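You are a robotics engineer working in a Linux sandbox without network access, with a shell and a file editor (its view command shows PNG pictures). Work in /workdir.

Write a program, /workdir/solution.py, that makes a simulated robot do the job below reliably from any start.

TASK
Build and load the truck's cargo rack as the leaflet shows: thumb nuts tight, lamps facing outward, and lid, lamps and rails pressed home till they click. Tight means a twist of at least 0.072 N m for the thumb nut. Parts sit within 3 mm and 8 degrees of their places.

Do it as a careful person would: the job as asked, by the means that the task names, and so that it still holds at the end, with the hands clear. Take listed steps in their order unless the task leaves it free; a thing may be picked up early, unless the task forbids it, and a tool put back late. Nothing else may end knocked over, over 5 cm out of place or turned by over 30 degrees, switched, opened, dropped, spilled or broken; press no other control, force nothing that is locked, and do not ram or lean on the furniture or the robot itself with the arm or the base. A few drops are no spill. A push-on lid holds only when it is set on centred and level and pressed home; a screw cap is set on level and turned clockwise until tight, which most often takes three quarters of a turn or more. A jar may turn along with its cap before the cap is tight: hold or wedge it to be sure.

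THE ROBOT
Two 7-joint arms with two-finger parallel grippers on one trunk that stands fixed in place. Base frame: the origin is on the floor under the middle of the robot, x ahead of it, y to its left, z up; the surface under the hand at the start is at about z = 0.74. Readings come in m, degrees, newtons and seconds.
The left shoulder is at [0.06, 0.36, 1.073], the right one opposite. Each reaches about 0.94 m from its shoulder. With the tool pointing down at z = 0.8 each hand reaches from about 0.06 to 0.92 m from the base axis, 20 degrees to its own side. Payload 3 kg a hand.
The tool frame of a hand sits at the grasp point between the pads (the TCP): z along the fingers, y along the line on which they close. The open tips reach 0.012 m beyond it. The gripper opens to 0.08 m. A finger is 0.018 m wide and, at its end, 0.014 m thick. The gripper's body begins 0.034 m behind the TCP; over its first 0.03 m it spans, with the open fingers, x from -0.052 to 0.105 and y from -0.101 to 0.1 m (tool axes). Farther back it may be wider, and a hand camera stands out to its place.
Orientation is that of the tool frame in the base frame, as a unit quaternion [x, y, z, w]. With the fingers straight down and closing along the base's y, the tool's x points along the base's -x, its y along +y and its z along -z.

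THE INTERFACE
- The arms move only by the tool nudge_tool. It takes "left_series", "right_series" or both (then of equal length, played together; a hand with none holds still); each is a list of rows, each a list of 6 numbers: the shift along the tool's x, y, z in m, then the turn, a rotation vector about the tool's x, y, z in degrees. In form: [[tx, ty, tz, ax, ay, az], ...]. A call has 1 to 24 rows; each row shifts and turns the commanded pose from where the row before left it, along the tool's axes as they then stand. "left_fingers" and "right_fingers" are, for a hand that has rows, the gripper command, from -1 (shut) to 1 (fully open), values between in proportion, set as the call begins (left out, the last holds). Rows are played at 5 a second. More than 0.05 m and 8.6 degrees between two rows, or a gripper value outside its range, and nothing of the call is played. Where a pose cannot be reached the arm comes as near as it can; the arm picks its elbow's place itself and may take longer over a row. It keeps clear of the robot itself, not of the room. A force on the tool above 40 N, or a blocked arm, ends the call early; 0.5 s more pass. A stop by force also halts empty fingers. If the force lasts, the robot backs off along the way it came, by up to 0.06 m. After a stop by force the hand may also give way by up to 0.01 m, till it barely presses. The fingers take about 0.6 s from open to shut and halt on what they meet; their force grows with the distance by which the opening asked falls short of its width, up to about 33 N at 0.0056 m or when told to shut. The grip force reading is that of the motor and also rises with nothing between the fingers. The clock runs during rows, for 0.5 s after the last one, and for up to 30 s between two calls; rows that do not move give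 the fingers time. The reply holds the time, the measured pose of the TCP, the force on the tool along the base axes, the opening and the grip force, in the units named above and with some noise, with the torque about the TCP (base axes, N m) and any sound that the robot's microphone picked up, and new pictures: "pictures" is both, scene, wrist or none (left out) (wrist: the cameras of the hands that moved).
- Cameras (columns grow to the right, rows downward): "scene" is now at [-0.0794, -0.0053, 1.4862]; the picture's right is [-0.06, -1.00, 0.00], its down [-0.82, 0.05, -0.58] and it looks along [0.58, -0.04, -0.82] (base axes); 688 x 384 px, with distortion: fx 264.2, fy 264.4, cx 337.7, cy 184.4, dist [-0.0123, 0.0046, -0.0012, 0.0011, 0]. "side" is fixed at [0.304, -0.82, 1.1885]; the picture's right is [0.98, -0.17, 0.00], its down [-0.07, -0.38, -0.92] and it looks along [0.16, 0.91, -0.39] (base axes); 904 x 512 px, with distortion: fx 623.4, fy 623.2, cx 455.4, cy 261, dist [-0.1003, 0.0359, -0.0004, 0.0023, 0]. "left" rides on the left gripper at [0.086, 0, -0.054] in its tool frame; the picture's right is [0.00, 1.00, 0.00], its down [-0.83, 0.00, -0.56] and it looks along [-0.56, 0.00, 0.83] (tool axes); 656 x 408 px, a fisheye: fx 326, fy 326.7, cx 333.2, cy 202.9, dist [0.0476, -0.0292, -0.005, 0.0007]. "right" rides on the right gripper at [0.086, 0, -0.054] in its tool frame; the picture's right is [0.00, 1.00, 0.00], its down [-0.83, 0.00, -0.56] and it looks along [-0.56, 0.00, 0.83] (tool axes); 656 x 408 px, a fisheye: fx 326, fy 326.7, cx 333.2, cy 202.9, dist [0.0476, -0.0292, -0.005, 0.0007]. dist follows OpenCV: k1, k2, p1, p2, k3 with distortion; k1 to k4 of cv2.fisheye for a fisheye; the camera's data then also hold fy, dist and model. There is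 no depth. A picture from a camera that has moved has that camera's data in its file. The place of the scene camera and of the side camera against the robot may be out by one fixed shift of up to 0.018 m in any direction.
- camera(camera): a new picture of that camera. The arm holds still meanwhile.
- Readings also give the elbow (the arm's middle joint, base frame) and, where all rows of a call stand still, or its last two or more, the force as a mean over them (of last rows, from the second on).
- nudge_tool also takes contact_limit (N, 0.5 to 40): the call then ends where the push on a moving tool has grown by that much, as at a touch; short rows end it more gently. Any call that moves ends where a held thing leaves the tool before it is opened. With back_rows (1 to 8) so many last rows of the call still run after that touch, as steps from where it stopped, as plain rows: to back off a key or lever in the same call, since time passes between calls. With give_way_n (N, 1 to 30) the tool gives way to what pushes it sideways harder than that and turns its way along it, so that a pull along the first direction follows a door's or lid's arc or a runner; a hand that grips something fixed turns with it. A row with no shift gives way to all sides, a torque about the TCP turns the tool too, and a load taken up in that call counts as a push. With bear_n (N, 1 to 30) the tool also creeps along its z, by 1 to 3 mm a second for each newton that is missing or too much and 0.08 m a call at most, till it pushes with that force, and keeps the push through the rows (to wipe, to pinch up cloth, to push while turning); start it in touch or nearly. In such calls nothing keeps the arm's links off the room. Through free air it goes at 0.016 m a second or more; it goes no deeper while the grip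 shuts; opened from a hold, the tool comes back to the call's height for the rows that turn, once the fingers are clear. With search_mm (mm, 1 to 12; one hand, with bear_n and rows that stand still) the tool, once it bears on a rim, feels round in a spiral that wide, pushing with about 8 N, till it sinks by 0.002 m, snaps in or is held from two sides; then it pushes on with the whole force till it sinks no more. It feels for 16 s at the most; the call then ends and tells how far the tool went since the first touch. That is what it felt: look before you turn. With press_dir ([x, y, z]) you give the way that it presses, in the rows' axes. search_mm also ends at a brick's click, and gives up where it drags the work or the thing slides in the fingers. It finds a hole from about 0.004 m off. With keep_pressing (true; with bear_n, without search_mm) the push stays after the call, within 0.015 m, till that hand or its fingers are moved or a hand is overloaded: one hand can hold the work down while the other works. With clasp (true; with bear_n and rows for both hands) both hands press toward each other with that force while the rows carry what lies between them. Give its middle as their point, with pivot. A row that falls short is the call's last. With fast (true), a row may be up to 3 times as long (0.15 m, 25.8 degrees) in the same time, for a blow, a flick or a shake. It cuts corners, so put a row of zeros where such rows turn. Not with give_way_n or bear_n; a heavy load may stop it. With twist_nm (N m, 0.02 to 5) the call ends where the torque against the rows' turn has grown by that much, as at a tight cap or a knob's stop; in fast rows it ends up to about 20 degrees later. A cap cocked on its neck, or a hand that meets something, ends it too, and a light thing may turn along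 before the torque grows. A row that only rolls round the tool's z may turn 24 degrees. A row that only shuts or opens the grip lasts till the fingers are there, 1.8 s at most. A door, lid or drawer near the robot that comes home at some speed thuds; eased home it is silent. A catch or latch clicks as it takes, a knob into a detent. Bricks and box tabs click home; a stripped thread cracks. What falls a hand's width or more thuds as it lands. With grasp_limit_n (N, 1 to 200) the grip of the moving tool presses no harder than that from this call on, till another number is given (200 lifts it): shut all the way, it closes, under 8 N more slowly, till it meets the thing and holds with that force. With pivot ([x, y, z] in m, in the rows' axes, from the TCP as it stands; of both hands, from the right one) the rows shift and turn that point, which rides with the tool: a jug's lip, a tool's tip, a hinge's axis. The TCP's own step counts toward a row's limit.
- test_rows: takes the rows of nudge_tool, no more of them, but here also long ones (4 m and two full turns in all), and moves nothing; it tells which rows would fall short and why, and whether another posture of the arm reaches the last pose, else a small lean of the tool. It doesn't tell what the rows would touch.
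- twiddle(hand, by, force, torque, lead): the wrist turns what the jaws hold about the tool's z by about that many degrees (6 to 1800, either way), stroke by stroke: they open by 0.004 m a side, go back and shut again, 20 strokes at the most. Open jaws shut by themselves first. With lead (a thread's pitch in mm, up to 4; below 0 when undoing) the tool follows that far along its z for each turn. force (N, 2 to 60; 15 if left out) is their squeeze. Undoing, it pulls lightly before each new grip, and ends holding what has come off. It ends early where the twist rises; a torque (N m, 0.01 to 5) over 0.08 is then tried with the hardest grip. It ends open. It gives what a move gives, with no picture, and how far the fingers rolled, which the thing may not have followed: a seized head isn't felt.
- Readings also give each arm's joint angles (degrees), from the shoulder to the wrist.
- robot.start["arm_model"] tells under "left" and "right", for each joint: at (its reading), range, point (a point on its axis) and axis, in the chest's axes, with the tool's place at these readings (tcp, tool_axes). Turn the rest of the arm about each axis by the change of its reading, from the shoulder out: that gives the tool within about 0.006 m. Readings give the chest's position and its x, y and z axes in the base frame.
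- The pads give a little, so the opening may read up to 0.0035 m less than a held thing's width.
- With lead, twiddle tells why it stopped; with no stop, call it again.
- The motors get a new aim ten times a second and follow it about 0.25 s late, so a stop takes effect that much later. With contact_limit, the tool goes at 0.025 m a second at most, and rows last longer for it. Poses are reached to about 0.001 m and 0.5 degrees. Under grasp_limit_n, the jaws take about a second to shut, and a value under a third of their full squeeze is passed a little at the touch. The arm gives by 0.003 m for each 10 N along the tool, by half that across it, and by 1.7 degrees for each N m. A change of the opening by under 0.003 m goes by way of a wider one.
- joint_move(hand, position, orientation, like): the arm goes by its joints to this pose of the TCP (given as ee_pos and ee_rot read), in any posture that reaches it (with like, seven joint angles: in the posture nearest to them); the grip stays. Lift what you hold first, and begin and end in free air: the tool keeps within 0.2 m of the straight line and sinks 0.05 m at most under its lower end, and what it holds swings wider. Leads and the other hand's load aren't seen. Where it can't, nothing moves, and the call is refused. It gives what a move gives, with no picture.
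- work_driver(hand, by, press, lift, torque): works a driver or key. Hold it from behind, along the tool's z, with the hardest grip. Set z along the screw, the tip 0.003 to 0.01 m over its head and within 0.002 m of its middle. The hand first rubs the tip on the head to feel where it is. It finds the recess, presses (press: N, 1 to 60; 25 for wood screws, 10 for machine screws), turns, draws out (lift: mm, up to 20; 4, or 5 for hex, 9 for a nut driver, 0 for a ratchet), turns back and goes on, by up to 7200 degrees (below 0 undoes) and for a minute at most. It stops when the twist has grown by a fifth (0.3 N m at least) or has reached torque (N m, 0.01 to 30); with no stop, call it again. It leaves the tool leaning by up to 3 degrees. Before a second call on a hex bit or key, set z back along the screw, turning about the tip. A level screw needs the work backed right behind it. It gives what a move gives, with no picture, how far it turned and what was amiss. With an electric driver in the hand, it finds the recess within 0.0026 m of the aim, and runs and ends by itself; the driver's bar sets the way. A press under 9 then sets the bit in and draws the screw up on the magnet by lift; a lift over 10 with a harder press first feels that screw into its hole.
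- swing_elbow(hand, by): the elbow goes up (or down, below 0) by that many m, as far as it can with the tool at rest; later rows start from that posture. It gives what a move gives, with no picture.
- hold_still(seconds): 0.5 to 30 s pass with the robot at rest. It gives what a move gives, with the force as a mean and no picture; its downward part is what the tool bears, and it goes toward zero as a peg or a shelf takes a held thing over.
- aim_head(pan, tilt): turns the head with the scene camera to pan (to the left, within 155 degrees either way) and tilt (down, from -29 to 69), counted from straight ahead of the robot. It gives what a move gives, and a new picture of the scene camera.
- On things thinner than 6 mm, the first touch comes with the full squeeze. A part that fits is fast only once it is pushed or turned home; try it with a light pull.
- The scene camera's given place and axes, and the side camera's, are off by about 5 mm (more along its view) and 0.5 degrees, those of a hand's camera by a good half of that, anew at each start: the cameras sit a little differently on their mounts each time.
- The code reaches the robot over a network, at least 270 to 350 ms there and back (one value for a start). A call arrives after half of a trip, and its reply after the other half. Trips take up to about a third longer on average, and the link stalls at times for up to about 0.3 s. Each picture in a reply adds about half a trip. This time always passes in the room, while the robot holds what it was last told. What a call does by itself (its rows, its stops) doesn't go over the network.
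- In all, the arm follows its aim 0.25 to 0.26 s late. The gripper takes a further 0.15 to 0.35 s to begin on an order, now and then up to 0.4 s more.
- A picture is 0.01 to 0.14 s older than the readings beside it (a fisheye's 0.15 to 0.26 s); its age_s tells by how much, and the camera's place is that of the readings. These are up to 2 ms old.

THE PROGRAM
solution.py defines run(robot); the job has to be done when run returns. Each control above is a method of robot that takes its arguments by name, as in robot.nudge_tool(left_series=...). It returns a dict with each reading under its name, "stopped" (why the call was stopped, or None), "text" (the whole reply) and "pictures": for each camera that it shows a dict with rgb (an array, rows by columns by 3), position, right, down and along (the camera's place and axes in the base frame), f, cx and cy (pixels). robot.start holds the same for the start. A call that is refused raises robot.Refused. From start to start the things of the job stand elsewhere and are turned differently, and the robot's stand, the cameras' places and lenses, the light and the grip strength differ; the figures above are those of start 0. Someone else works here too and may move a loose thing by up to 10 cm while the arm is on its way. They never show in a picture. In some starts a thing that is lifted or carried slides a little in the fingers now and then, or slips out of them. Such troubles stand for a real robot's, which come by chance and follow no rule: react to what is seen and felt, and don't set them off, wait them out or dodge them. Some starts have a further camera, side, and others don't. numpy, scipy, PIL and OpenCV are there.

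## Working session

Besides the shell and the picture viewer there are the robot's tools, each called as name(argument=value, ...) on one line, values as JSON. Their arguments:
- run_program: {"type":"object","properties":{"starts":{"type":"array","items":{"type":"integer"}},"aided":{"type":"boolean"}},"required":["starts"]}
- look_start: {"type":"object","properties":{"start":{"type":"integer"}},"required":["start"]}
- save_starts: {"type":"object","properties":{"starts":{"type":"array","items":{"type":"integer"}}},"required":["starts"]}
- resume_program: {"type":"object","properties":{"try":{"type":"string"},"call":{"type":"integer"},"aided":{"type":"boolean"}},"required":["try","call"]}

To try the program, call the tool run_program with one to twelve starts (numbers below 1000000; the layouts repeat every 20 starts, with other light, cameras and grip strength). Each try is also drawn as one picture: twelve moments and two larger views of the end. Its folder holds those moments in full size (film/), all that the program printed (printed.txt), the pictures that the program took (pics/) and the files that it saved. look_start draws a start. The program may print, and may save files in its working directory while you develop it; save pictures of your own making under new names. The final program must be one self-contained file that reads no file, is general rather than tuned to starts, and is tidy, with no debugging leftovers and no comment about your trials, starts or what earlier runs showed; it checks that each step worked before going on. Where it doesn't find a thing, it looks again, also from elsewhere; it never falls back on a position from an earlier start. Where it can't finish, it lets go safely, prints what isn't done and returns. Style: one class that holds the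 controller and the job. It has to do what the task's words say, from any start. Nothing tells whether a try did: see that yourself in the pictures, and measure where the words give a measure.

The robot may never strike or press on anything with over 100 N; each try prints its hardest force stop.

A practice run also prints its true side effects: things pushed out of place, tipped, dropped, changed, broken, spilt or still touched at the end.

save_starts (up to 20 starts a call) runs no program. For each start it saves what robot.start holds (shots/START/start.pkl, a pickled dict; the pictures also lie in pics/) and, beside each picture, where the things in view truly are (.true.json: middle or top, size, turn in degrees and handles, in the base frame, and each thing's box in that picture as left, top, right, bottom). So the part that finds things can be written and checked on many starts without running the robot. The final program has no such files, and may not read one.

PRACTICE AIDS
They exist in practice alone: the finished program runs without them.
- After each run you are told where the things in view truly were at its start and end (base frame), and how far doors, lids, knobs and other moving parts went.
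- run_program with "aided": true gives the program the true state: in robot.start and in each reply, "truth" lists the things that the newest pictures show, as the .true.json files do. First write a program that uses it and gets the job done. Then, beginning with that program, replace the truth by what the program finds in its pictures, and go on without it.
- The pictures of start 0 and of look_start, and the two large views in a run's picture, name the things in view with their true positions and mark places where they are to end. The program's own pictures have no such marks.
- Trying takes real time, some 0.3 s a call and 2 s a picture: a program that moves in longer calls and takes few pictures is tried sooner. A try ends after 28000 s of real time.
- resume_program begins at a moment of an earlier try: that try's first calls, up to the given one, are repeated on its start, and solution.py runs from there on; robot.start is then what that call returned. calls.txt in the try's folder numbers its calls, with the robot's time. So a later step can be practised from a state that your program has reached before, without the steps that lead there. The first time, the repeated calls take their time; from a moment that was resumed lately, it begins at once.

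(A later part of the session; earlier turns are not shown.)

View /workdir/v/all0.png

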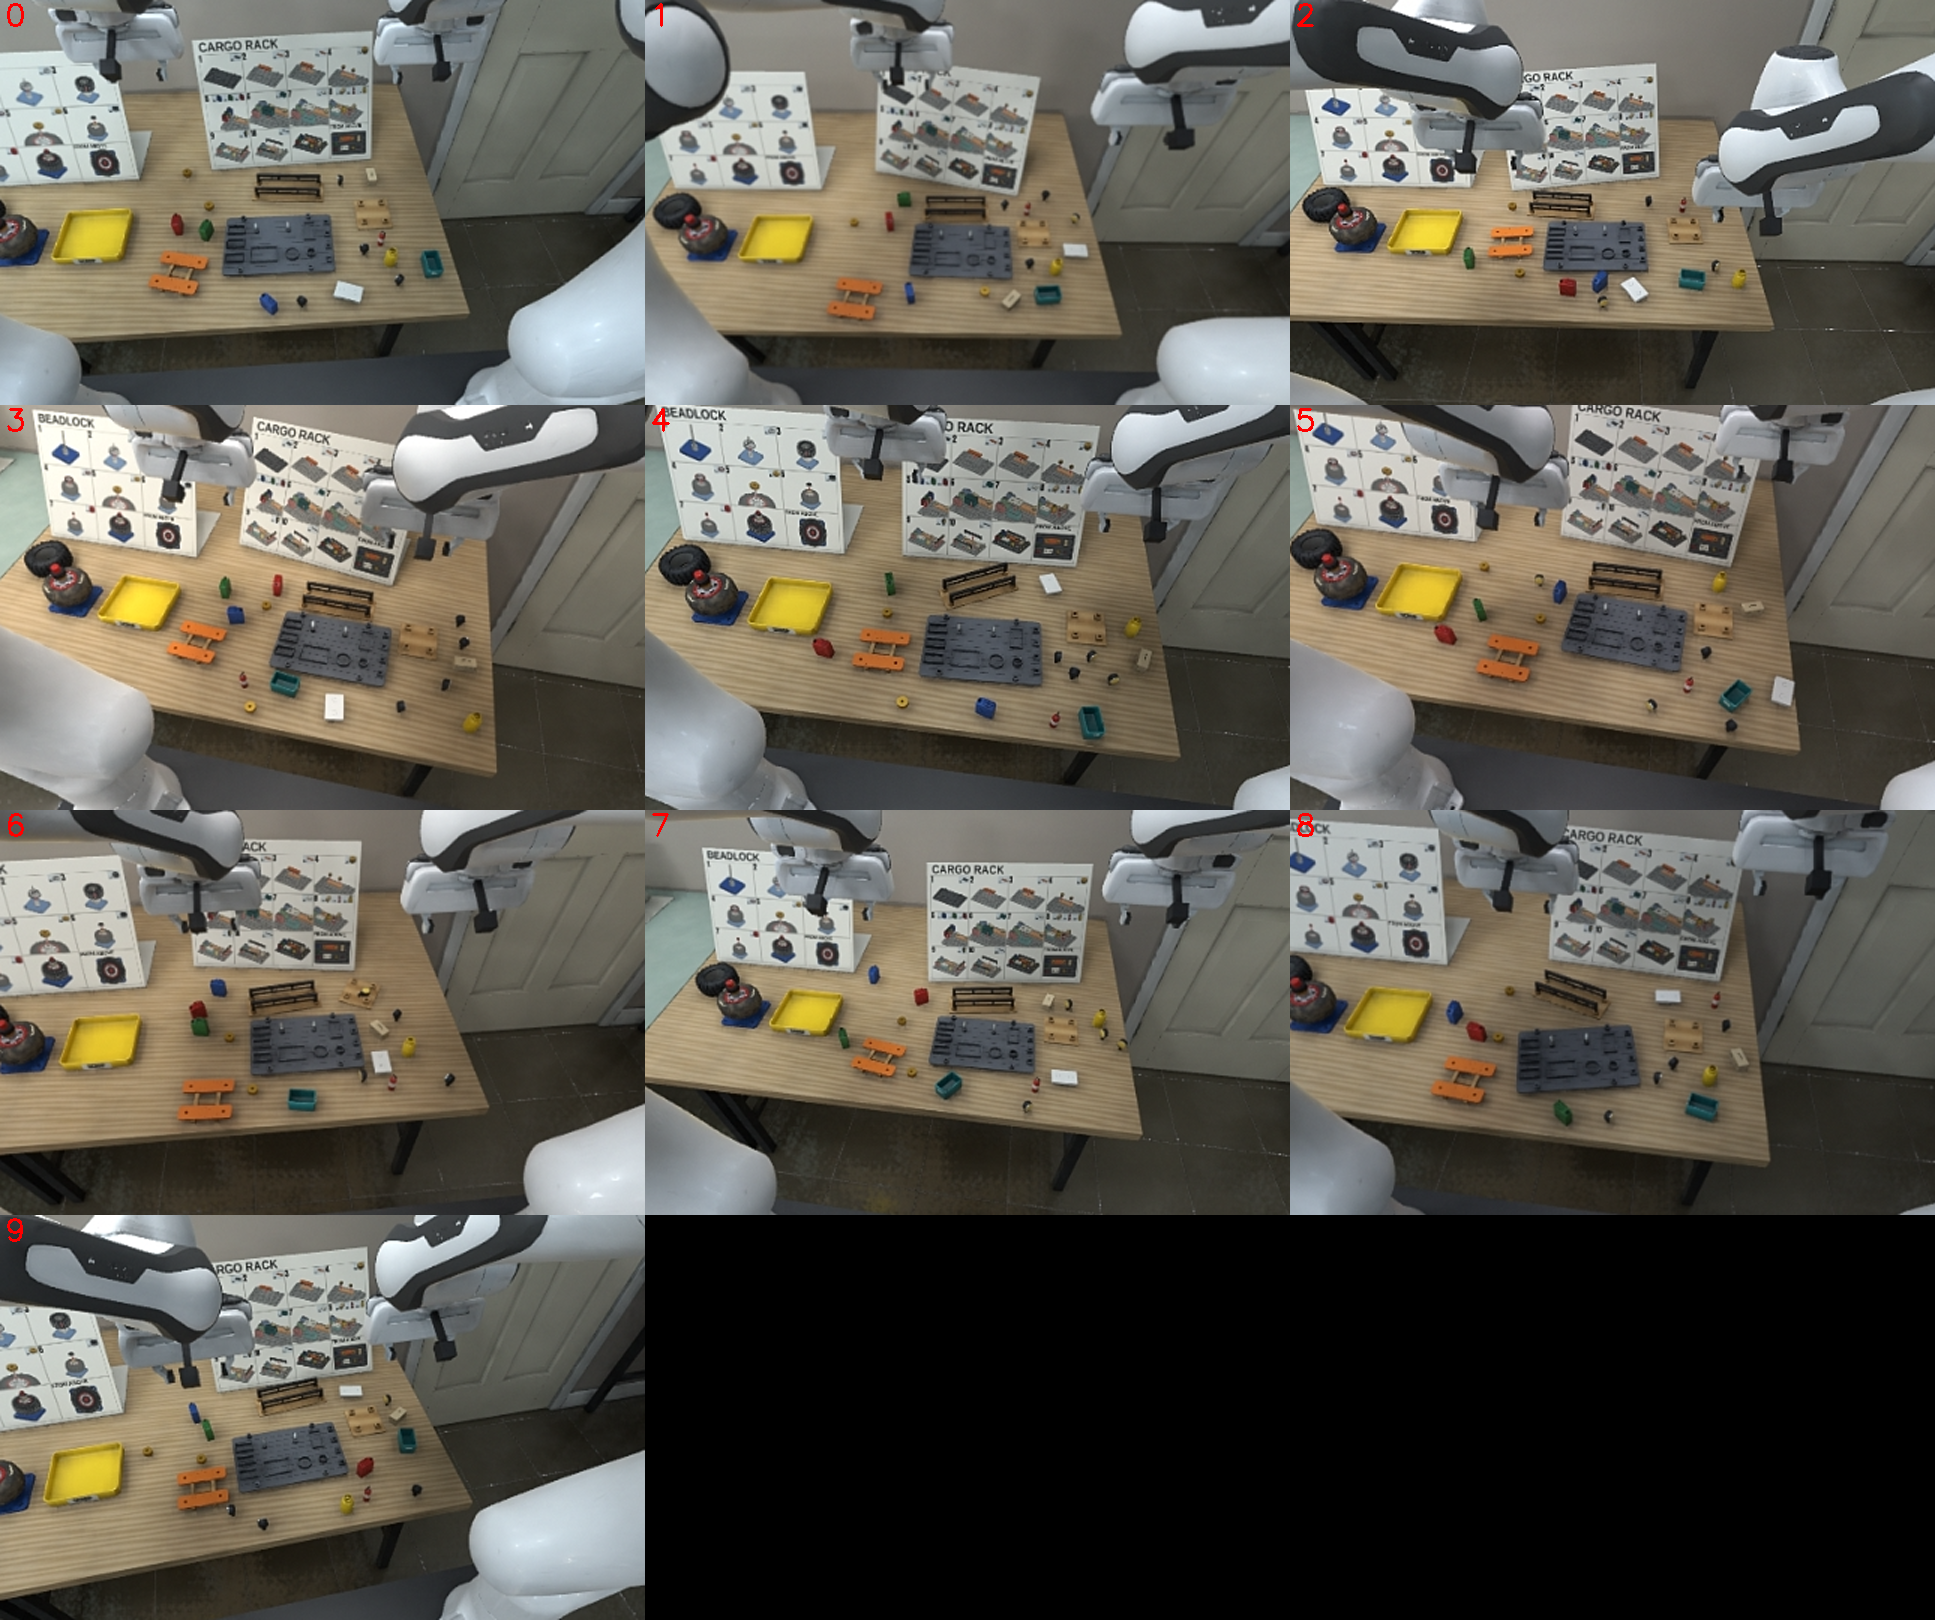

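View /workdir/v/all1.png

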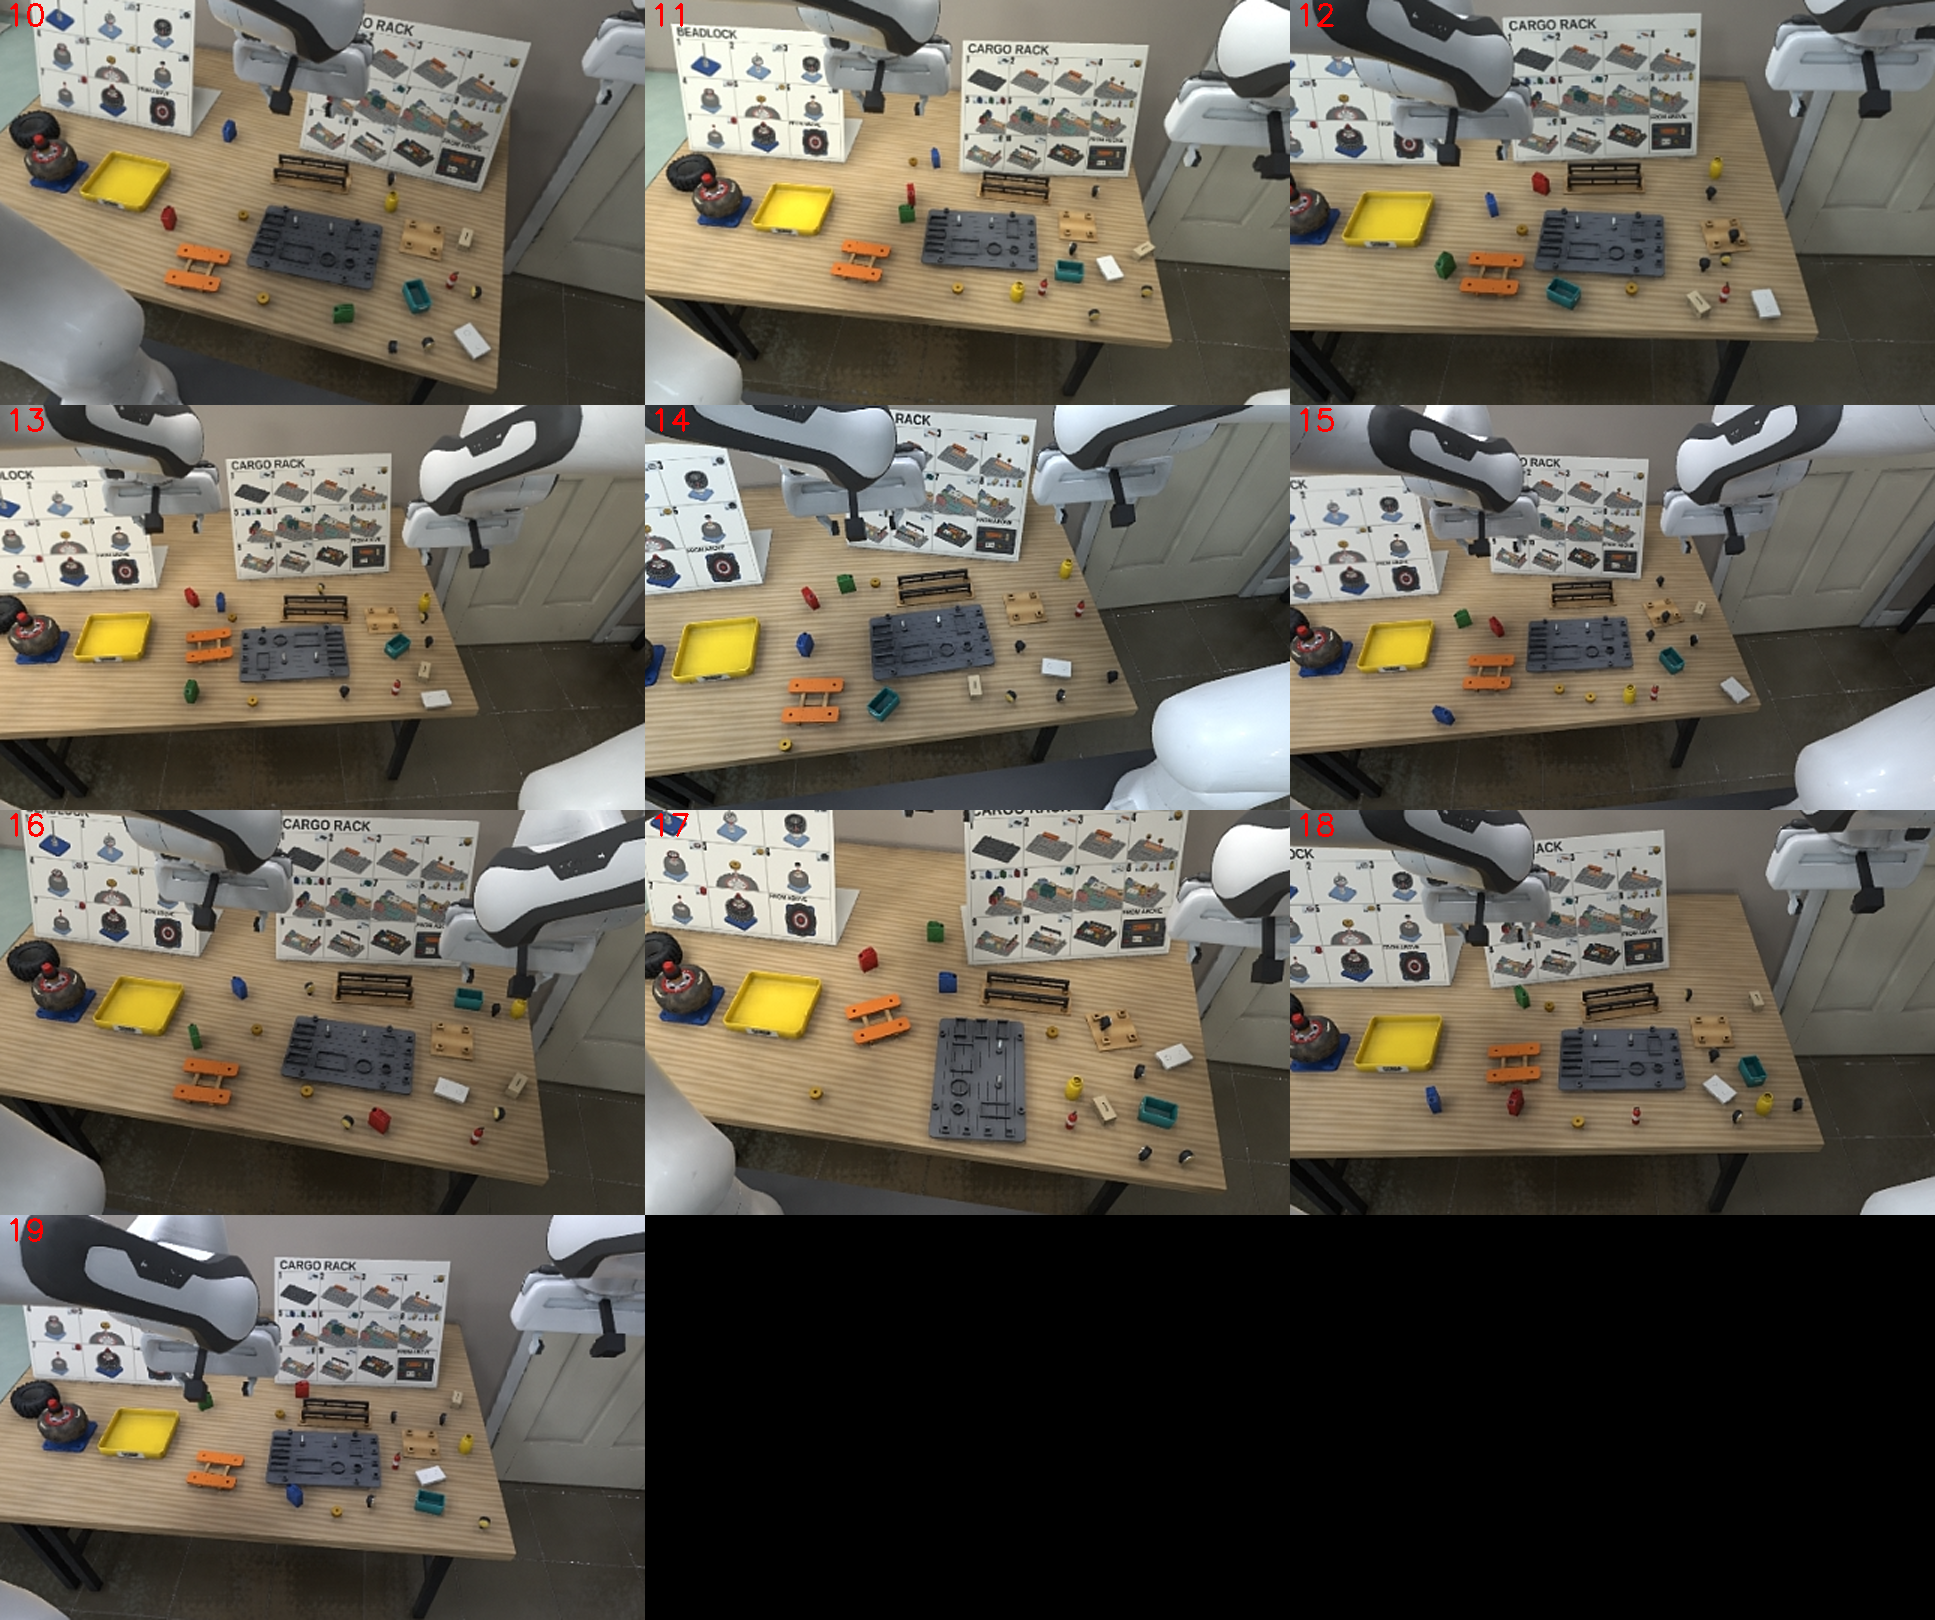

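```bash
cd /workdir; mkdir -p dev; cat > dev/base.py <<'EOF'
import numpy as np, cv2, pickle, time
from scipy.spatial.transform import Rotation as Rot

def down(yaw=0.0, pitch=0.0):
    R0 = np.array([[-1,0,0],[0,1,0],[0,0,-1.0]])
    return Rot.from_euler('z',yaw,degrees=True).as_matrix() @ R0 @ Rot.from_euler('y',pitch,degrees=True).as_matrix()
CAM = np.array([0.086,0,-0.054])
class B:
    def __init__(s, robot):
        s.r=robot; s.last=robot.start; s.n=0
    def pose(s,h):
        return np.array(s.last[h+'_ee_pos']), Rot.from_quat(s.last[h+'_ee_rot']).as_matrix()
    def rows(s,p0,R0,p,R,step=0.045,ang=8.0):
        rv=Rot.from_matrix(R0.T@R).as_rotvec(degrees=True)
        n=max(1,int(np.ceil(max(np.linalg.norm(p-p0)/step,np.linalg.norm(rv)/ang))))
        out=[];Rc=R0
        for i in range(n):
            out.append(list(Rc.T@(p-p0)/n)+list(rv/n))
            Rc=Rc@Rot.from_rotvec(rv/n,degrees=True).as_matrix()
        return [[float(x) for x in r] for r in out]
    def nudge(s,h,rows,fingers=None,**kw):
        for i in range(0,len(rows),24):
            a={h+'_series':rows[i:i+24]}
            if fingers is not None: a[h+'_fingers']=fingers
            s.last=s.r.nudge_tool(**a,**kw)
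            if s.last['stopped']: print('STOP',s.last['stopped']); break
        return s.last
    def go(s,h,p,R,fingers=None,step=0.045,**kw):
        p0,R0=s.pose(h)
        return s.nudge(h,s.rows(p0,R0,np.array(p,float),R,step),fingers,**kw)
    def snap(s,c,name=None):
        o=s.r.camera(camera=c)
        pickle.dump(o,open('%s.pkl'%(name or 'snap%03d'%s.n),'wb')); s.n+=1
        return o
EOF
cat > dev/e1.py <<'EOF'
def run(robot):
    b=B(robot)
    print(robot.start.get('truth'))
    print([m for m in dir(robot) if not m.startswith('_')])
    b.go('left',[0.45,0.4,1.05],down())
    # leaflet
    k=0
    for z,x in [(0.99,0.62),(0.92,0.58),(0.87,0.55)]:
        for y in ([-0.13,-0.03,0.07] if k%2==0 else [0.07,-0.03,-0.13]):
            R=down(0,-22)
            al=R@np.array([-0.56,0,0.83])
            cam=np.array([x,y,z+0.03])
            o=b.go('right',cam-R@CAM,R)
            print(al,o['right_ee_pos'],o['stopped'])
            o=b.snap('right')
        k+=1
    print(o['text'])
    b.go('right',[0.45,-0.1,1.0],down())
    for p in [(0.45,0.036,0.90),(0.45,-0.03,0.84),(0.45,0.1,0.84),(0.56,0,0.86),(0.5,-0.2,0.86),(0.38,-0.2,0.86),(0.31,-0.05,0.86),(0.39,0.25,0.86)]:
        if p[1]>0.2: b.go('left',[0.45,0.6,1.05],down())
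        o=b.go('right',p,down(0,15))
        print(o['right_ee_pos'],o['stopped'])
        b.snap('right')
EOF
cat dev/base.py dev/e1.py > solution.py
cat > dev/geo.py <<'EOF'
import numpy as np, cv2, pickle, json
def ray(p,uv):
    uv=np.asarray(uv,float).reshape(-1,1,2)
    K=np.array([[p['f'],0,p['cx']],[0,p['fy'],p['cy']],[0,0,1]])
    d=np.array(p['dist'],float)
    n=(cv2.fisheye.undistortPoints(uv,K,d) if p['model']=='fisheye' else cv2.undistortPoints(uv,K,d)).reshape(-1,2)
    M=np.array([p['right'],p['down'],p['along']])
    v=np.c_[n,np.ones(len(n))]@M
    return v/np.linalg.norm(v,axis=1,keepdims=True)
def hit(p,uv,z):
    v=ray(p,uv); o=np.array(p['position'])
    return o+v*((z-o[2])/v[:,2])[:,None]
def tri(ps,uvs):
    A=np.zeros((3,3));b=np.zeros(3)
    for p,uv in zip(ps,uvs):
        v=ray(p,uv)[0];M=np.eye(3)-np.outer(v,v);A+=M;b+=M@np.array(p['position'])
    return np.linalg.solve(A,b)
def proj(p,X):
    X=np.asarray(X,float); sh=X.shape[:-1]
    M=np.array([p['right'],p['down'],p['along']])
    c=(X.reshape(-1,3)-np.array(p['position']))@M.T
    d=p['dist']
    if p['model']=='fisheye':
        r=np.hypot(c[:,0],c[:,1])+1e-12; t=np.arctan2(r,c[:,2]); t2=t*t
        s=t*(1+t2*(d[0]+t2*(d[1]+t2*(d[2]+t2*d[3]))))/r
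        x,y=c[:,0]*s,c[:,1]*s
    else:
        a,b=c[:,0]/c[:,2],c[:,1]/c[:,2]; r2=a*a+b*b
        s=1+r2*(d[0]+r2*(d[1]+r2*d[4]))
        x=a*s+2*d[2]*a*b+d[3]*(r2+2*a*a); y=b*s+d[2]*(r2+2*b*b)+2*d[3]*a*b
    return np.stack([p['f']*x+p['cx'],p['fy']*y+p['cy']],-1).reshape(*sh,2)
def plane(p,o,ex,ey,w,h,res):
    u,v=np.meshgrid((np.arange(w)-w/2+.5)*res,(np.arange(h)-h/2+.5)*res)
    X=np.array(o)+u[...,None]*np.array(ex)+v[...,None]*np.array(ey)
    m=proj(p,X).astype(np.float32)
    return cv2.remap(p['rgb'],m[...,0],m[...,1],cv2.INTER_CUBIC)
def save(n,im): cv2.imwrite(n,im[...,::-1])
EOF
cd dev; python3 -c "
from geo import *
d=pickle.load(open('../shots/0/start.pkl','rb'))['pictures']
print(hit(d['scene'],[(268,133),(376,126)],0.74))
print(tri([d['scene'],d['side']],[(376,41),(816,172)]))
print(tri([d['scene'],d['side']],[(376,126),(680,371)]))
"
```

```text
[[ 0.71541278  0.22567824  0.74      ]
 [ 0.72856755 -0.21264153  0.74      ]]
[ 0.8547229  -0.19757972  1.01326648]
[ 0.70641502 -0.2076089   0.75677801]
```

```bash
cd /workdir; sed -i 's/\[(0.99,0.62),(0.92,0.58),(0.87,0.55)\]/[(0.98,0.68),(0.91,0.64),(0.84,0.59)]/; s/\[-0.13,-0.03,0.07\]/[-0.15,-0.05,0.05,0.15]/; s/\[0.07,-0.03,-0.13\]/[0.15,0.05,-0.05,-0.15]/; s/\[0.45,0.4,1.05\]/[0.45,0.55,1.05]/' dev/e1.py; cat dev/base.py dev/e1.py > solution.py
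```

```text
(no output)
```

run_program(starts=[0], aided=true)

```text
start 0: the program ran to its end; ended at 50 s after 43 calls; force stops 0; side effects: none; picture: runs/003_start0/film.png
truly, at the start (base frame, m): cargo rack deck middle [0.434, 0.036, 0.762], turned -91.0 degrees; sand ladder middle [0.343, 0.259, 0.752], turned -105.0 degrees; sand ladder middle [0.403, 0.243, 0.752], turned -105.0 degrees; red jerry can middle [0.497, 0.267, 0.764], turned 2.0 degrees; green jerry can middle [0.475, 0.199, 0.764], turned -18.0 degrees; blue jerry can middle [0.281, 0.058, 0.764], turned 45.0 degrees; model cool box middle [0.356, -0.293, 0.755], turned -180.0 degrees; model gas bottle middle [0.375, -0.207, 0.763], turned -154.0 degrees; model fire extinguisher middle [0.426, -0.194, 0.763], turned 55.0 degrees; model tool chest middle [0.627, -0.202, 0.751], turned -88.0 degrees; thumb nut middle [0.673, 0.268, 0.748], turned -54.0 degrees; thumb nut middle [0.557, 0.202, 0.748], turned -164.0 degrees; cool box lid middle [0.303, -0.107, 0.747], turned 70.0 degrees; model spot lamp middle [0.318, -0.215, 0.757], turned 44.0 degrees; model spot lamp middle [0.281, -0.008, 0.757], turned -33.0 degrees; model spot lamp middle [0.4, -0.152, 0.757], turned 2.0 degrees
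truly, at the end (base frame, m): cargo rack deck middle [0.434, 0.036, 0.762], turned -91.0 degrees; sand ladder middle [0.343, 0.259, 0.752], turned -105.0 degrees; sand ladder middle [0.403, 0.243, 0.752], turned -105.0 degrees; red jerry can middle [0.497, 0.267, 0.764], turned 2.0 degrees; green jerry can middle [0.475, 0.199, 0.764], turned -18.0 degrees; blue jerry can middle [0.281, 0.058, 0.764], turned 45.0 degrees; model cool box middle [0.356, -0.293, 0.755], turned -180.0 degrees; model gas bottle middle [0.375, -0.207, 0.763], turned -154.0 degrees; model fire extinguisher middle [0.426, -0.194, 0.763], turned 55.0 degrees; model tool chest middle [0.627, -0.202, 0.751], turned -88.0 degrees; thumb nut middle [0.673, 0.268, 0.748], turned -54.0 degrees; thumb nut middle [0.557, 0.202, 0.748], turned -164.0 degrees; cool box lid middle [0.303, -0.107, 0.747], turned 70.0 degrees; model spot lamp middle [0.318, -0.215, 0.757], turned 44.0 degrees; model spot lamp middle [0.281, -0.008, 0.757], turned -33.0 degrees; model spot lamp middle [0.4, -0.152, 0.757], turned 2.0 degrees
5], 'size': [0.054, 0.034, 0.03], 'yaw': -180.0, 'tilt': 0, 'foot_top_z': [0.74, 0.77]}, {'name': 'model gas bottle', 'centre': [0.375, -0.207, 0.763], 'size': [0.026, 0.026, 0.047], 'yaw': -154.0, 'tilt': 0, 'foot_top_z': [0.74, 0.787]}, {'name': 'model fire extinguisher', 'centre': [0.426, -0.194, 0.763], 'size': [0.014, 0.014, 0.046], 'yaw': 55.0, 'tilt': 0, 'foot_top_z': [0.74, 0.786]}, {'name': 'model tool chest', 'centre': [0.627, -0.202, 0.751], 'size': [0.022, 0.044, 0.022], 'yaw': -88.0, 'tilt': 0, 'foot_top_z': [0.74, 0.762]}, {'name': 'thumb nut', 'centre': [0.673, 0.268, 0.748], 'size': [0.022, 0.022, 0.016], 'yaw': -54.0, 'tilt': 0, 'foot_top_z': [0.74, 0.756]}, {'name':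 'thumb nut', 'centre': [0.557, 0.202, 0.748], 'size': [0.022, 0.022, 0.016], 'yaw': -164.0, 'tilt': 0, 'foot_top_z': [0.74, 0.756]}, {'name': 'cool box lid', 'centre': [0.303, -0.107, 0.747], 'size': [0.056, 0.036, 0.015], 'yaw': 70.0, 'tilt': 0, 'foot_top_z': [0.74, 0.755]}, {'name': 'model spot lamp', 'centre': [0.318, -0.215, 0.757], 'size': [0.013, 0.021, 0.034], 'yaw': 44.0, 'tilt': 0, 'foot_top_z': [0.74, 0.774]}, {'name': 'model spot lamp', 'centre': [0.281, -0.008, 0.757], 'size': [0.013, 0.021, 0.034], 'yaw': -33.0, 'tilt': 0, 'foot_top_z': [0.74, 0.774]}, {'name': 'model spot lamp', 'centre': [0.4, -0.152, 0.757], 'size': [0.013, 0.021, 0.034], 'yaw': 2.0, 'tilt': 0, 'foot_top_z': [0.74, 0.774]}]
['Refused', 'start']
[ 0.83014643  0.         -0.55978291] [0.7804, -0.1512, 0.9929] None
[ 0.83014643  0.         -0.55978291] [0.7804, -0.0491, 0.9907] None
[ 0.83014643  0.         -0.55978291] [0.7796, 0.0498, 0.9925] None
[ 0.83014643  0.         -0.55978291] [0.7779, 0.1161, 0.9928] None
[ 0.83014643  0.         -0.55978291] [0.7389, 0.1493, 0.9214] None
[ 0.83014643  0.         -0.55978291] [0.7408, 0.0518, 0.9231] None
[ 0.83014643  0.         -0.55978291] [0.7391, -0.0513, 0.9221] None
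[ 0.83014643  0.         -0.55978291] [0.7395, -0.1492, 0.9229] None
[ 0.83014643  0.         -0.55978291] [0.6893, -0.1501, 0.8523] None
[ 0.83014643  0.         -0.55978291] [0.6905, -0.0504, 0.8516] None
[ 0.83014643  0.         -0.55978291] [0.6902, 0.0502, 0.8516] None
[ 0.83014643  0.         -0.55978291] [0.6907, 0.1483, 0.8524] None
taken
[0.4493, 0.0353, 0.8989] None
[0.4488, -0.0309, 0.8403] None
[0.4516, 0.1021, 0.84] None
[0.5596, -0.0012, 0.8596] None
[0.4979, -0.2017, 0.8612] None
[0.3795, -0.1981, 0.8608] None
[0.3105, -0.049, 0.8594] None
[0.3902, 0.2479, 0.8591] None
```

```bash
cd /workdir; ls runs/003_start0 runs/003_start0/pics | head -80; cd dev; python3 -c "
from geo import *
ims=[pickle.load(open('../runs/003_start0/snap%03d.pkl'%i,'rb'))['pictures']['right']['rgb'][::-1,::-1] for i in range(12)]
order=[[3,2,1,0],[4,5,6,7],[11,10,9,8]]
save('../v/leaf.png',np.vstack([np.hstack([ims[i][60:,80:-80] for i in r]) for r in order]))
"
```

```text
runs/003_start0:
calls.txt
film
film.png
pics
printed.txt
snap000.pkl
snap001.pkl
snap002.pkl
snap003.pkl
snap004.pkl
snap005.pkl
snap006.pkl
snap007.pkl
snap008.pkl
snap009.pkl
snap010.pkl
snap011.pkl
snap012.pkl
snap013.pkl
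snap014.pkl
snap015.pkl
snap016.pkl
snap017.pkl
snap018.pkl
snap019.pkl
solution.py

runs/003_start0/pics:
000_left.json
000_left.png
000_right.json
000_right.png
000_scene.json
000_scene.png
000_side.json
000_side.png
003_right.json
003_right.png
006_right.json
006_right.png
008_right.json
008_right.png
011_right.json
011_right.png
013_right.json
013_right.png
015_right.json
015_right.png
018_right.json
018_right.png
020_right.json
020_right.png
022_right.json
022_right.png
025_right.json
025_right.png
027_right.json
027_right.png
029_right.json
029_right.png
033_right.json
033_right.png
035_right.json
035_right.png
038_right.json
038_right.png
040_right.json
040_right.png
042_right.json
042_right.png
045_right.json
045_right.png
047_right.json
047_right.png
051_right.json
051_right.png
```

View /workdir/v/leaf.png

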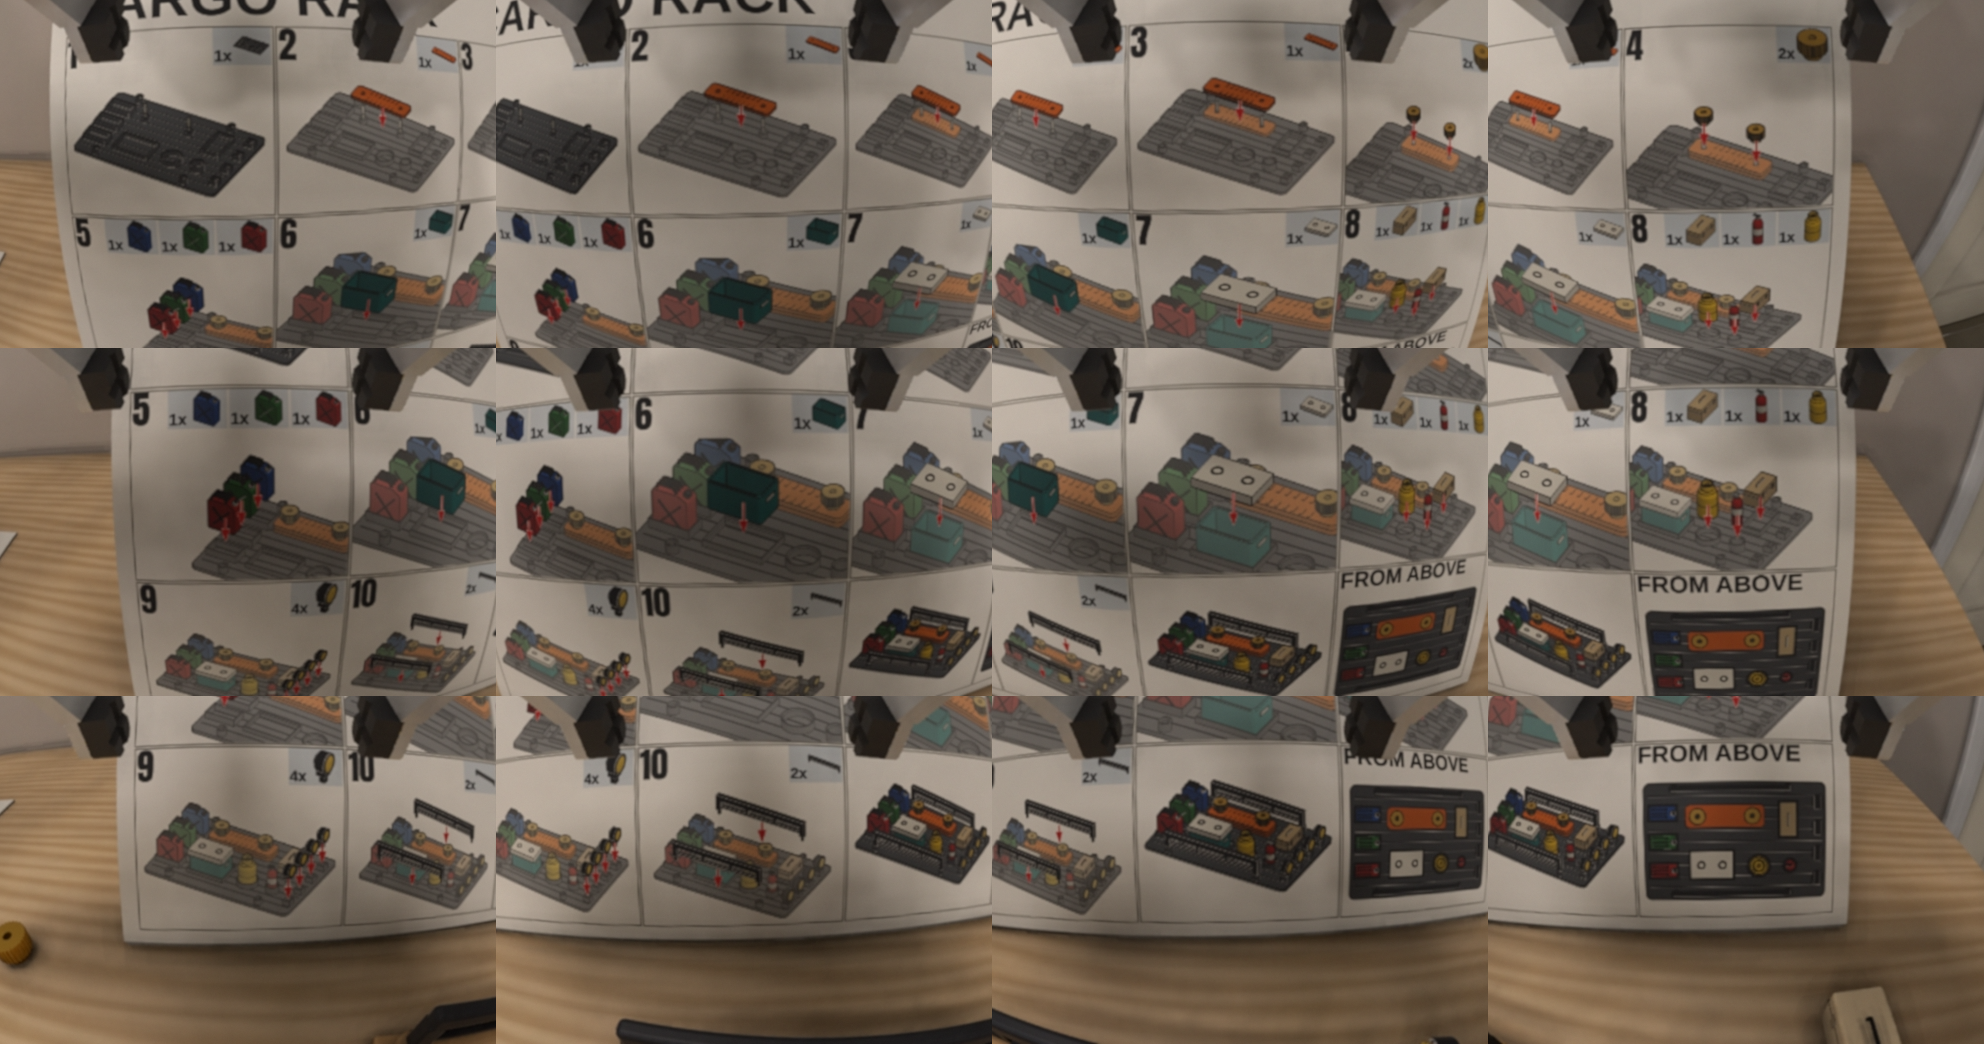

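```bash
cd /workdir/dev; python3 -c "
from geo import *
ims=[pickle.load(open('../runs/003_start0/snap%03d.pkl'%i,'rb'))['pictures']['right']['rgb'][::-1,::-1] for i in range(12,20)]
ims=[np.clip(255*(i/255.)**0.7*1.1,0,255).astype(np.uint8) for i in ims]
save('../v/a.png',cv2.resize(np.vstack([np.hstack(ims[i:i+2]) for i in range(0,8,2)]),None,fx=1.25,fy=1.25,interpolation=cv2.INTER_CUBIC))
"; cat ../runs/003_start0/calls.txt | head -8 | cut -c1-300; head -c 3000 ../runs/003_start0/printed.txt | grep -o "'name': '[a-z ]*'"
```

```text
1 2.3 s nudge_tool
2 4.9 s nudge_tool
3 5.2 s camera
4 7.5 s nudge_tool
5 7.8 s camera
6 9.4 s nudge_tool
7 9.7 s camera
8 11.4 s nudge_tool
'name': 'cargo rack deck'
'name': 'sand ladder'
'name': 'sand ladder'
'name': 'red jerry can'
'name': 'green jerry can'
'name': 'blue jerry can'
'name': 'model cool box'
'name': 'model gas bottle'
'name': 'model fire extinguisher'
'name': 'model tool chest'
'name': 'thumb nut'
'name': 'thumb nut'
'name': 'cool box lid'
'name': 'model spot lamp'
'name': 'model spot lamp'
'name': 'model spot lamp'
```

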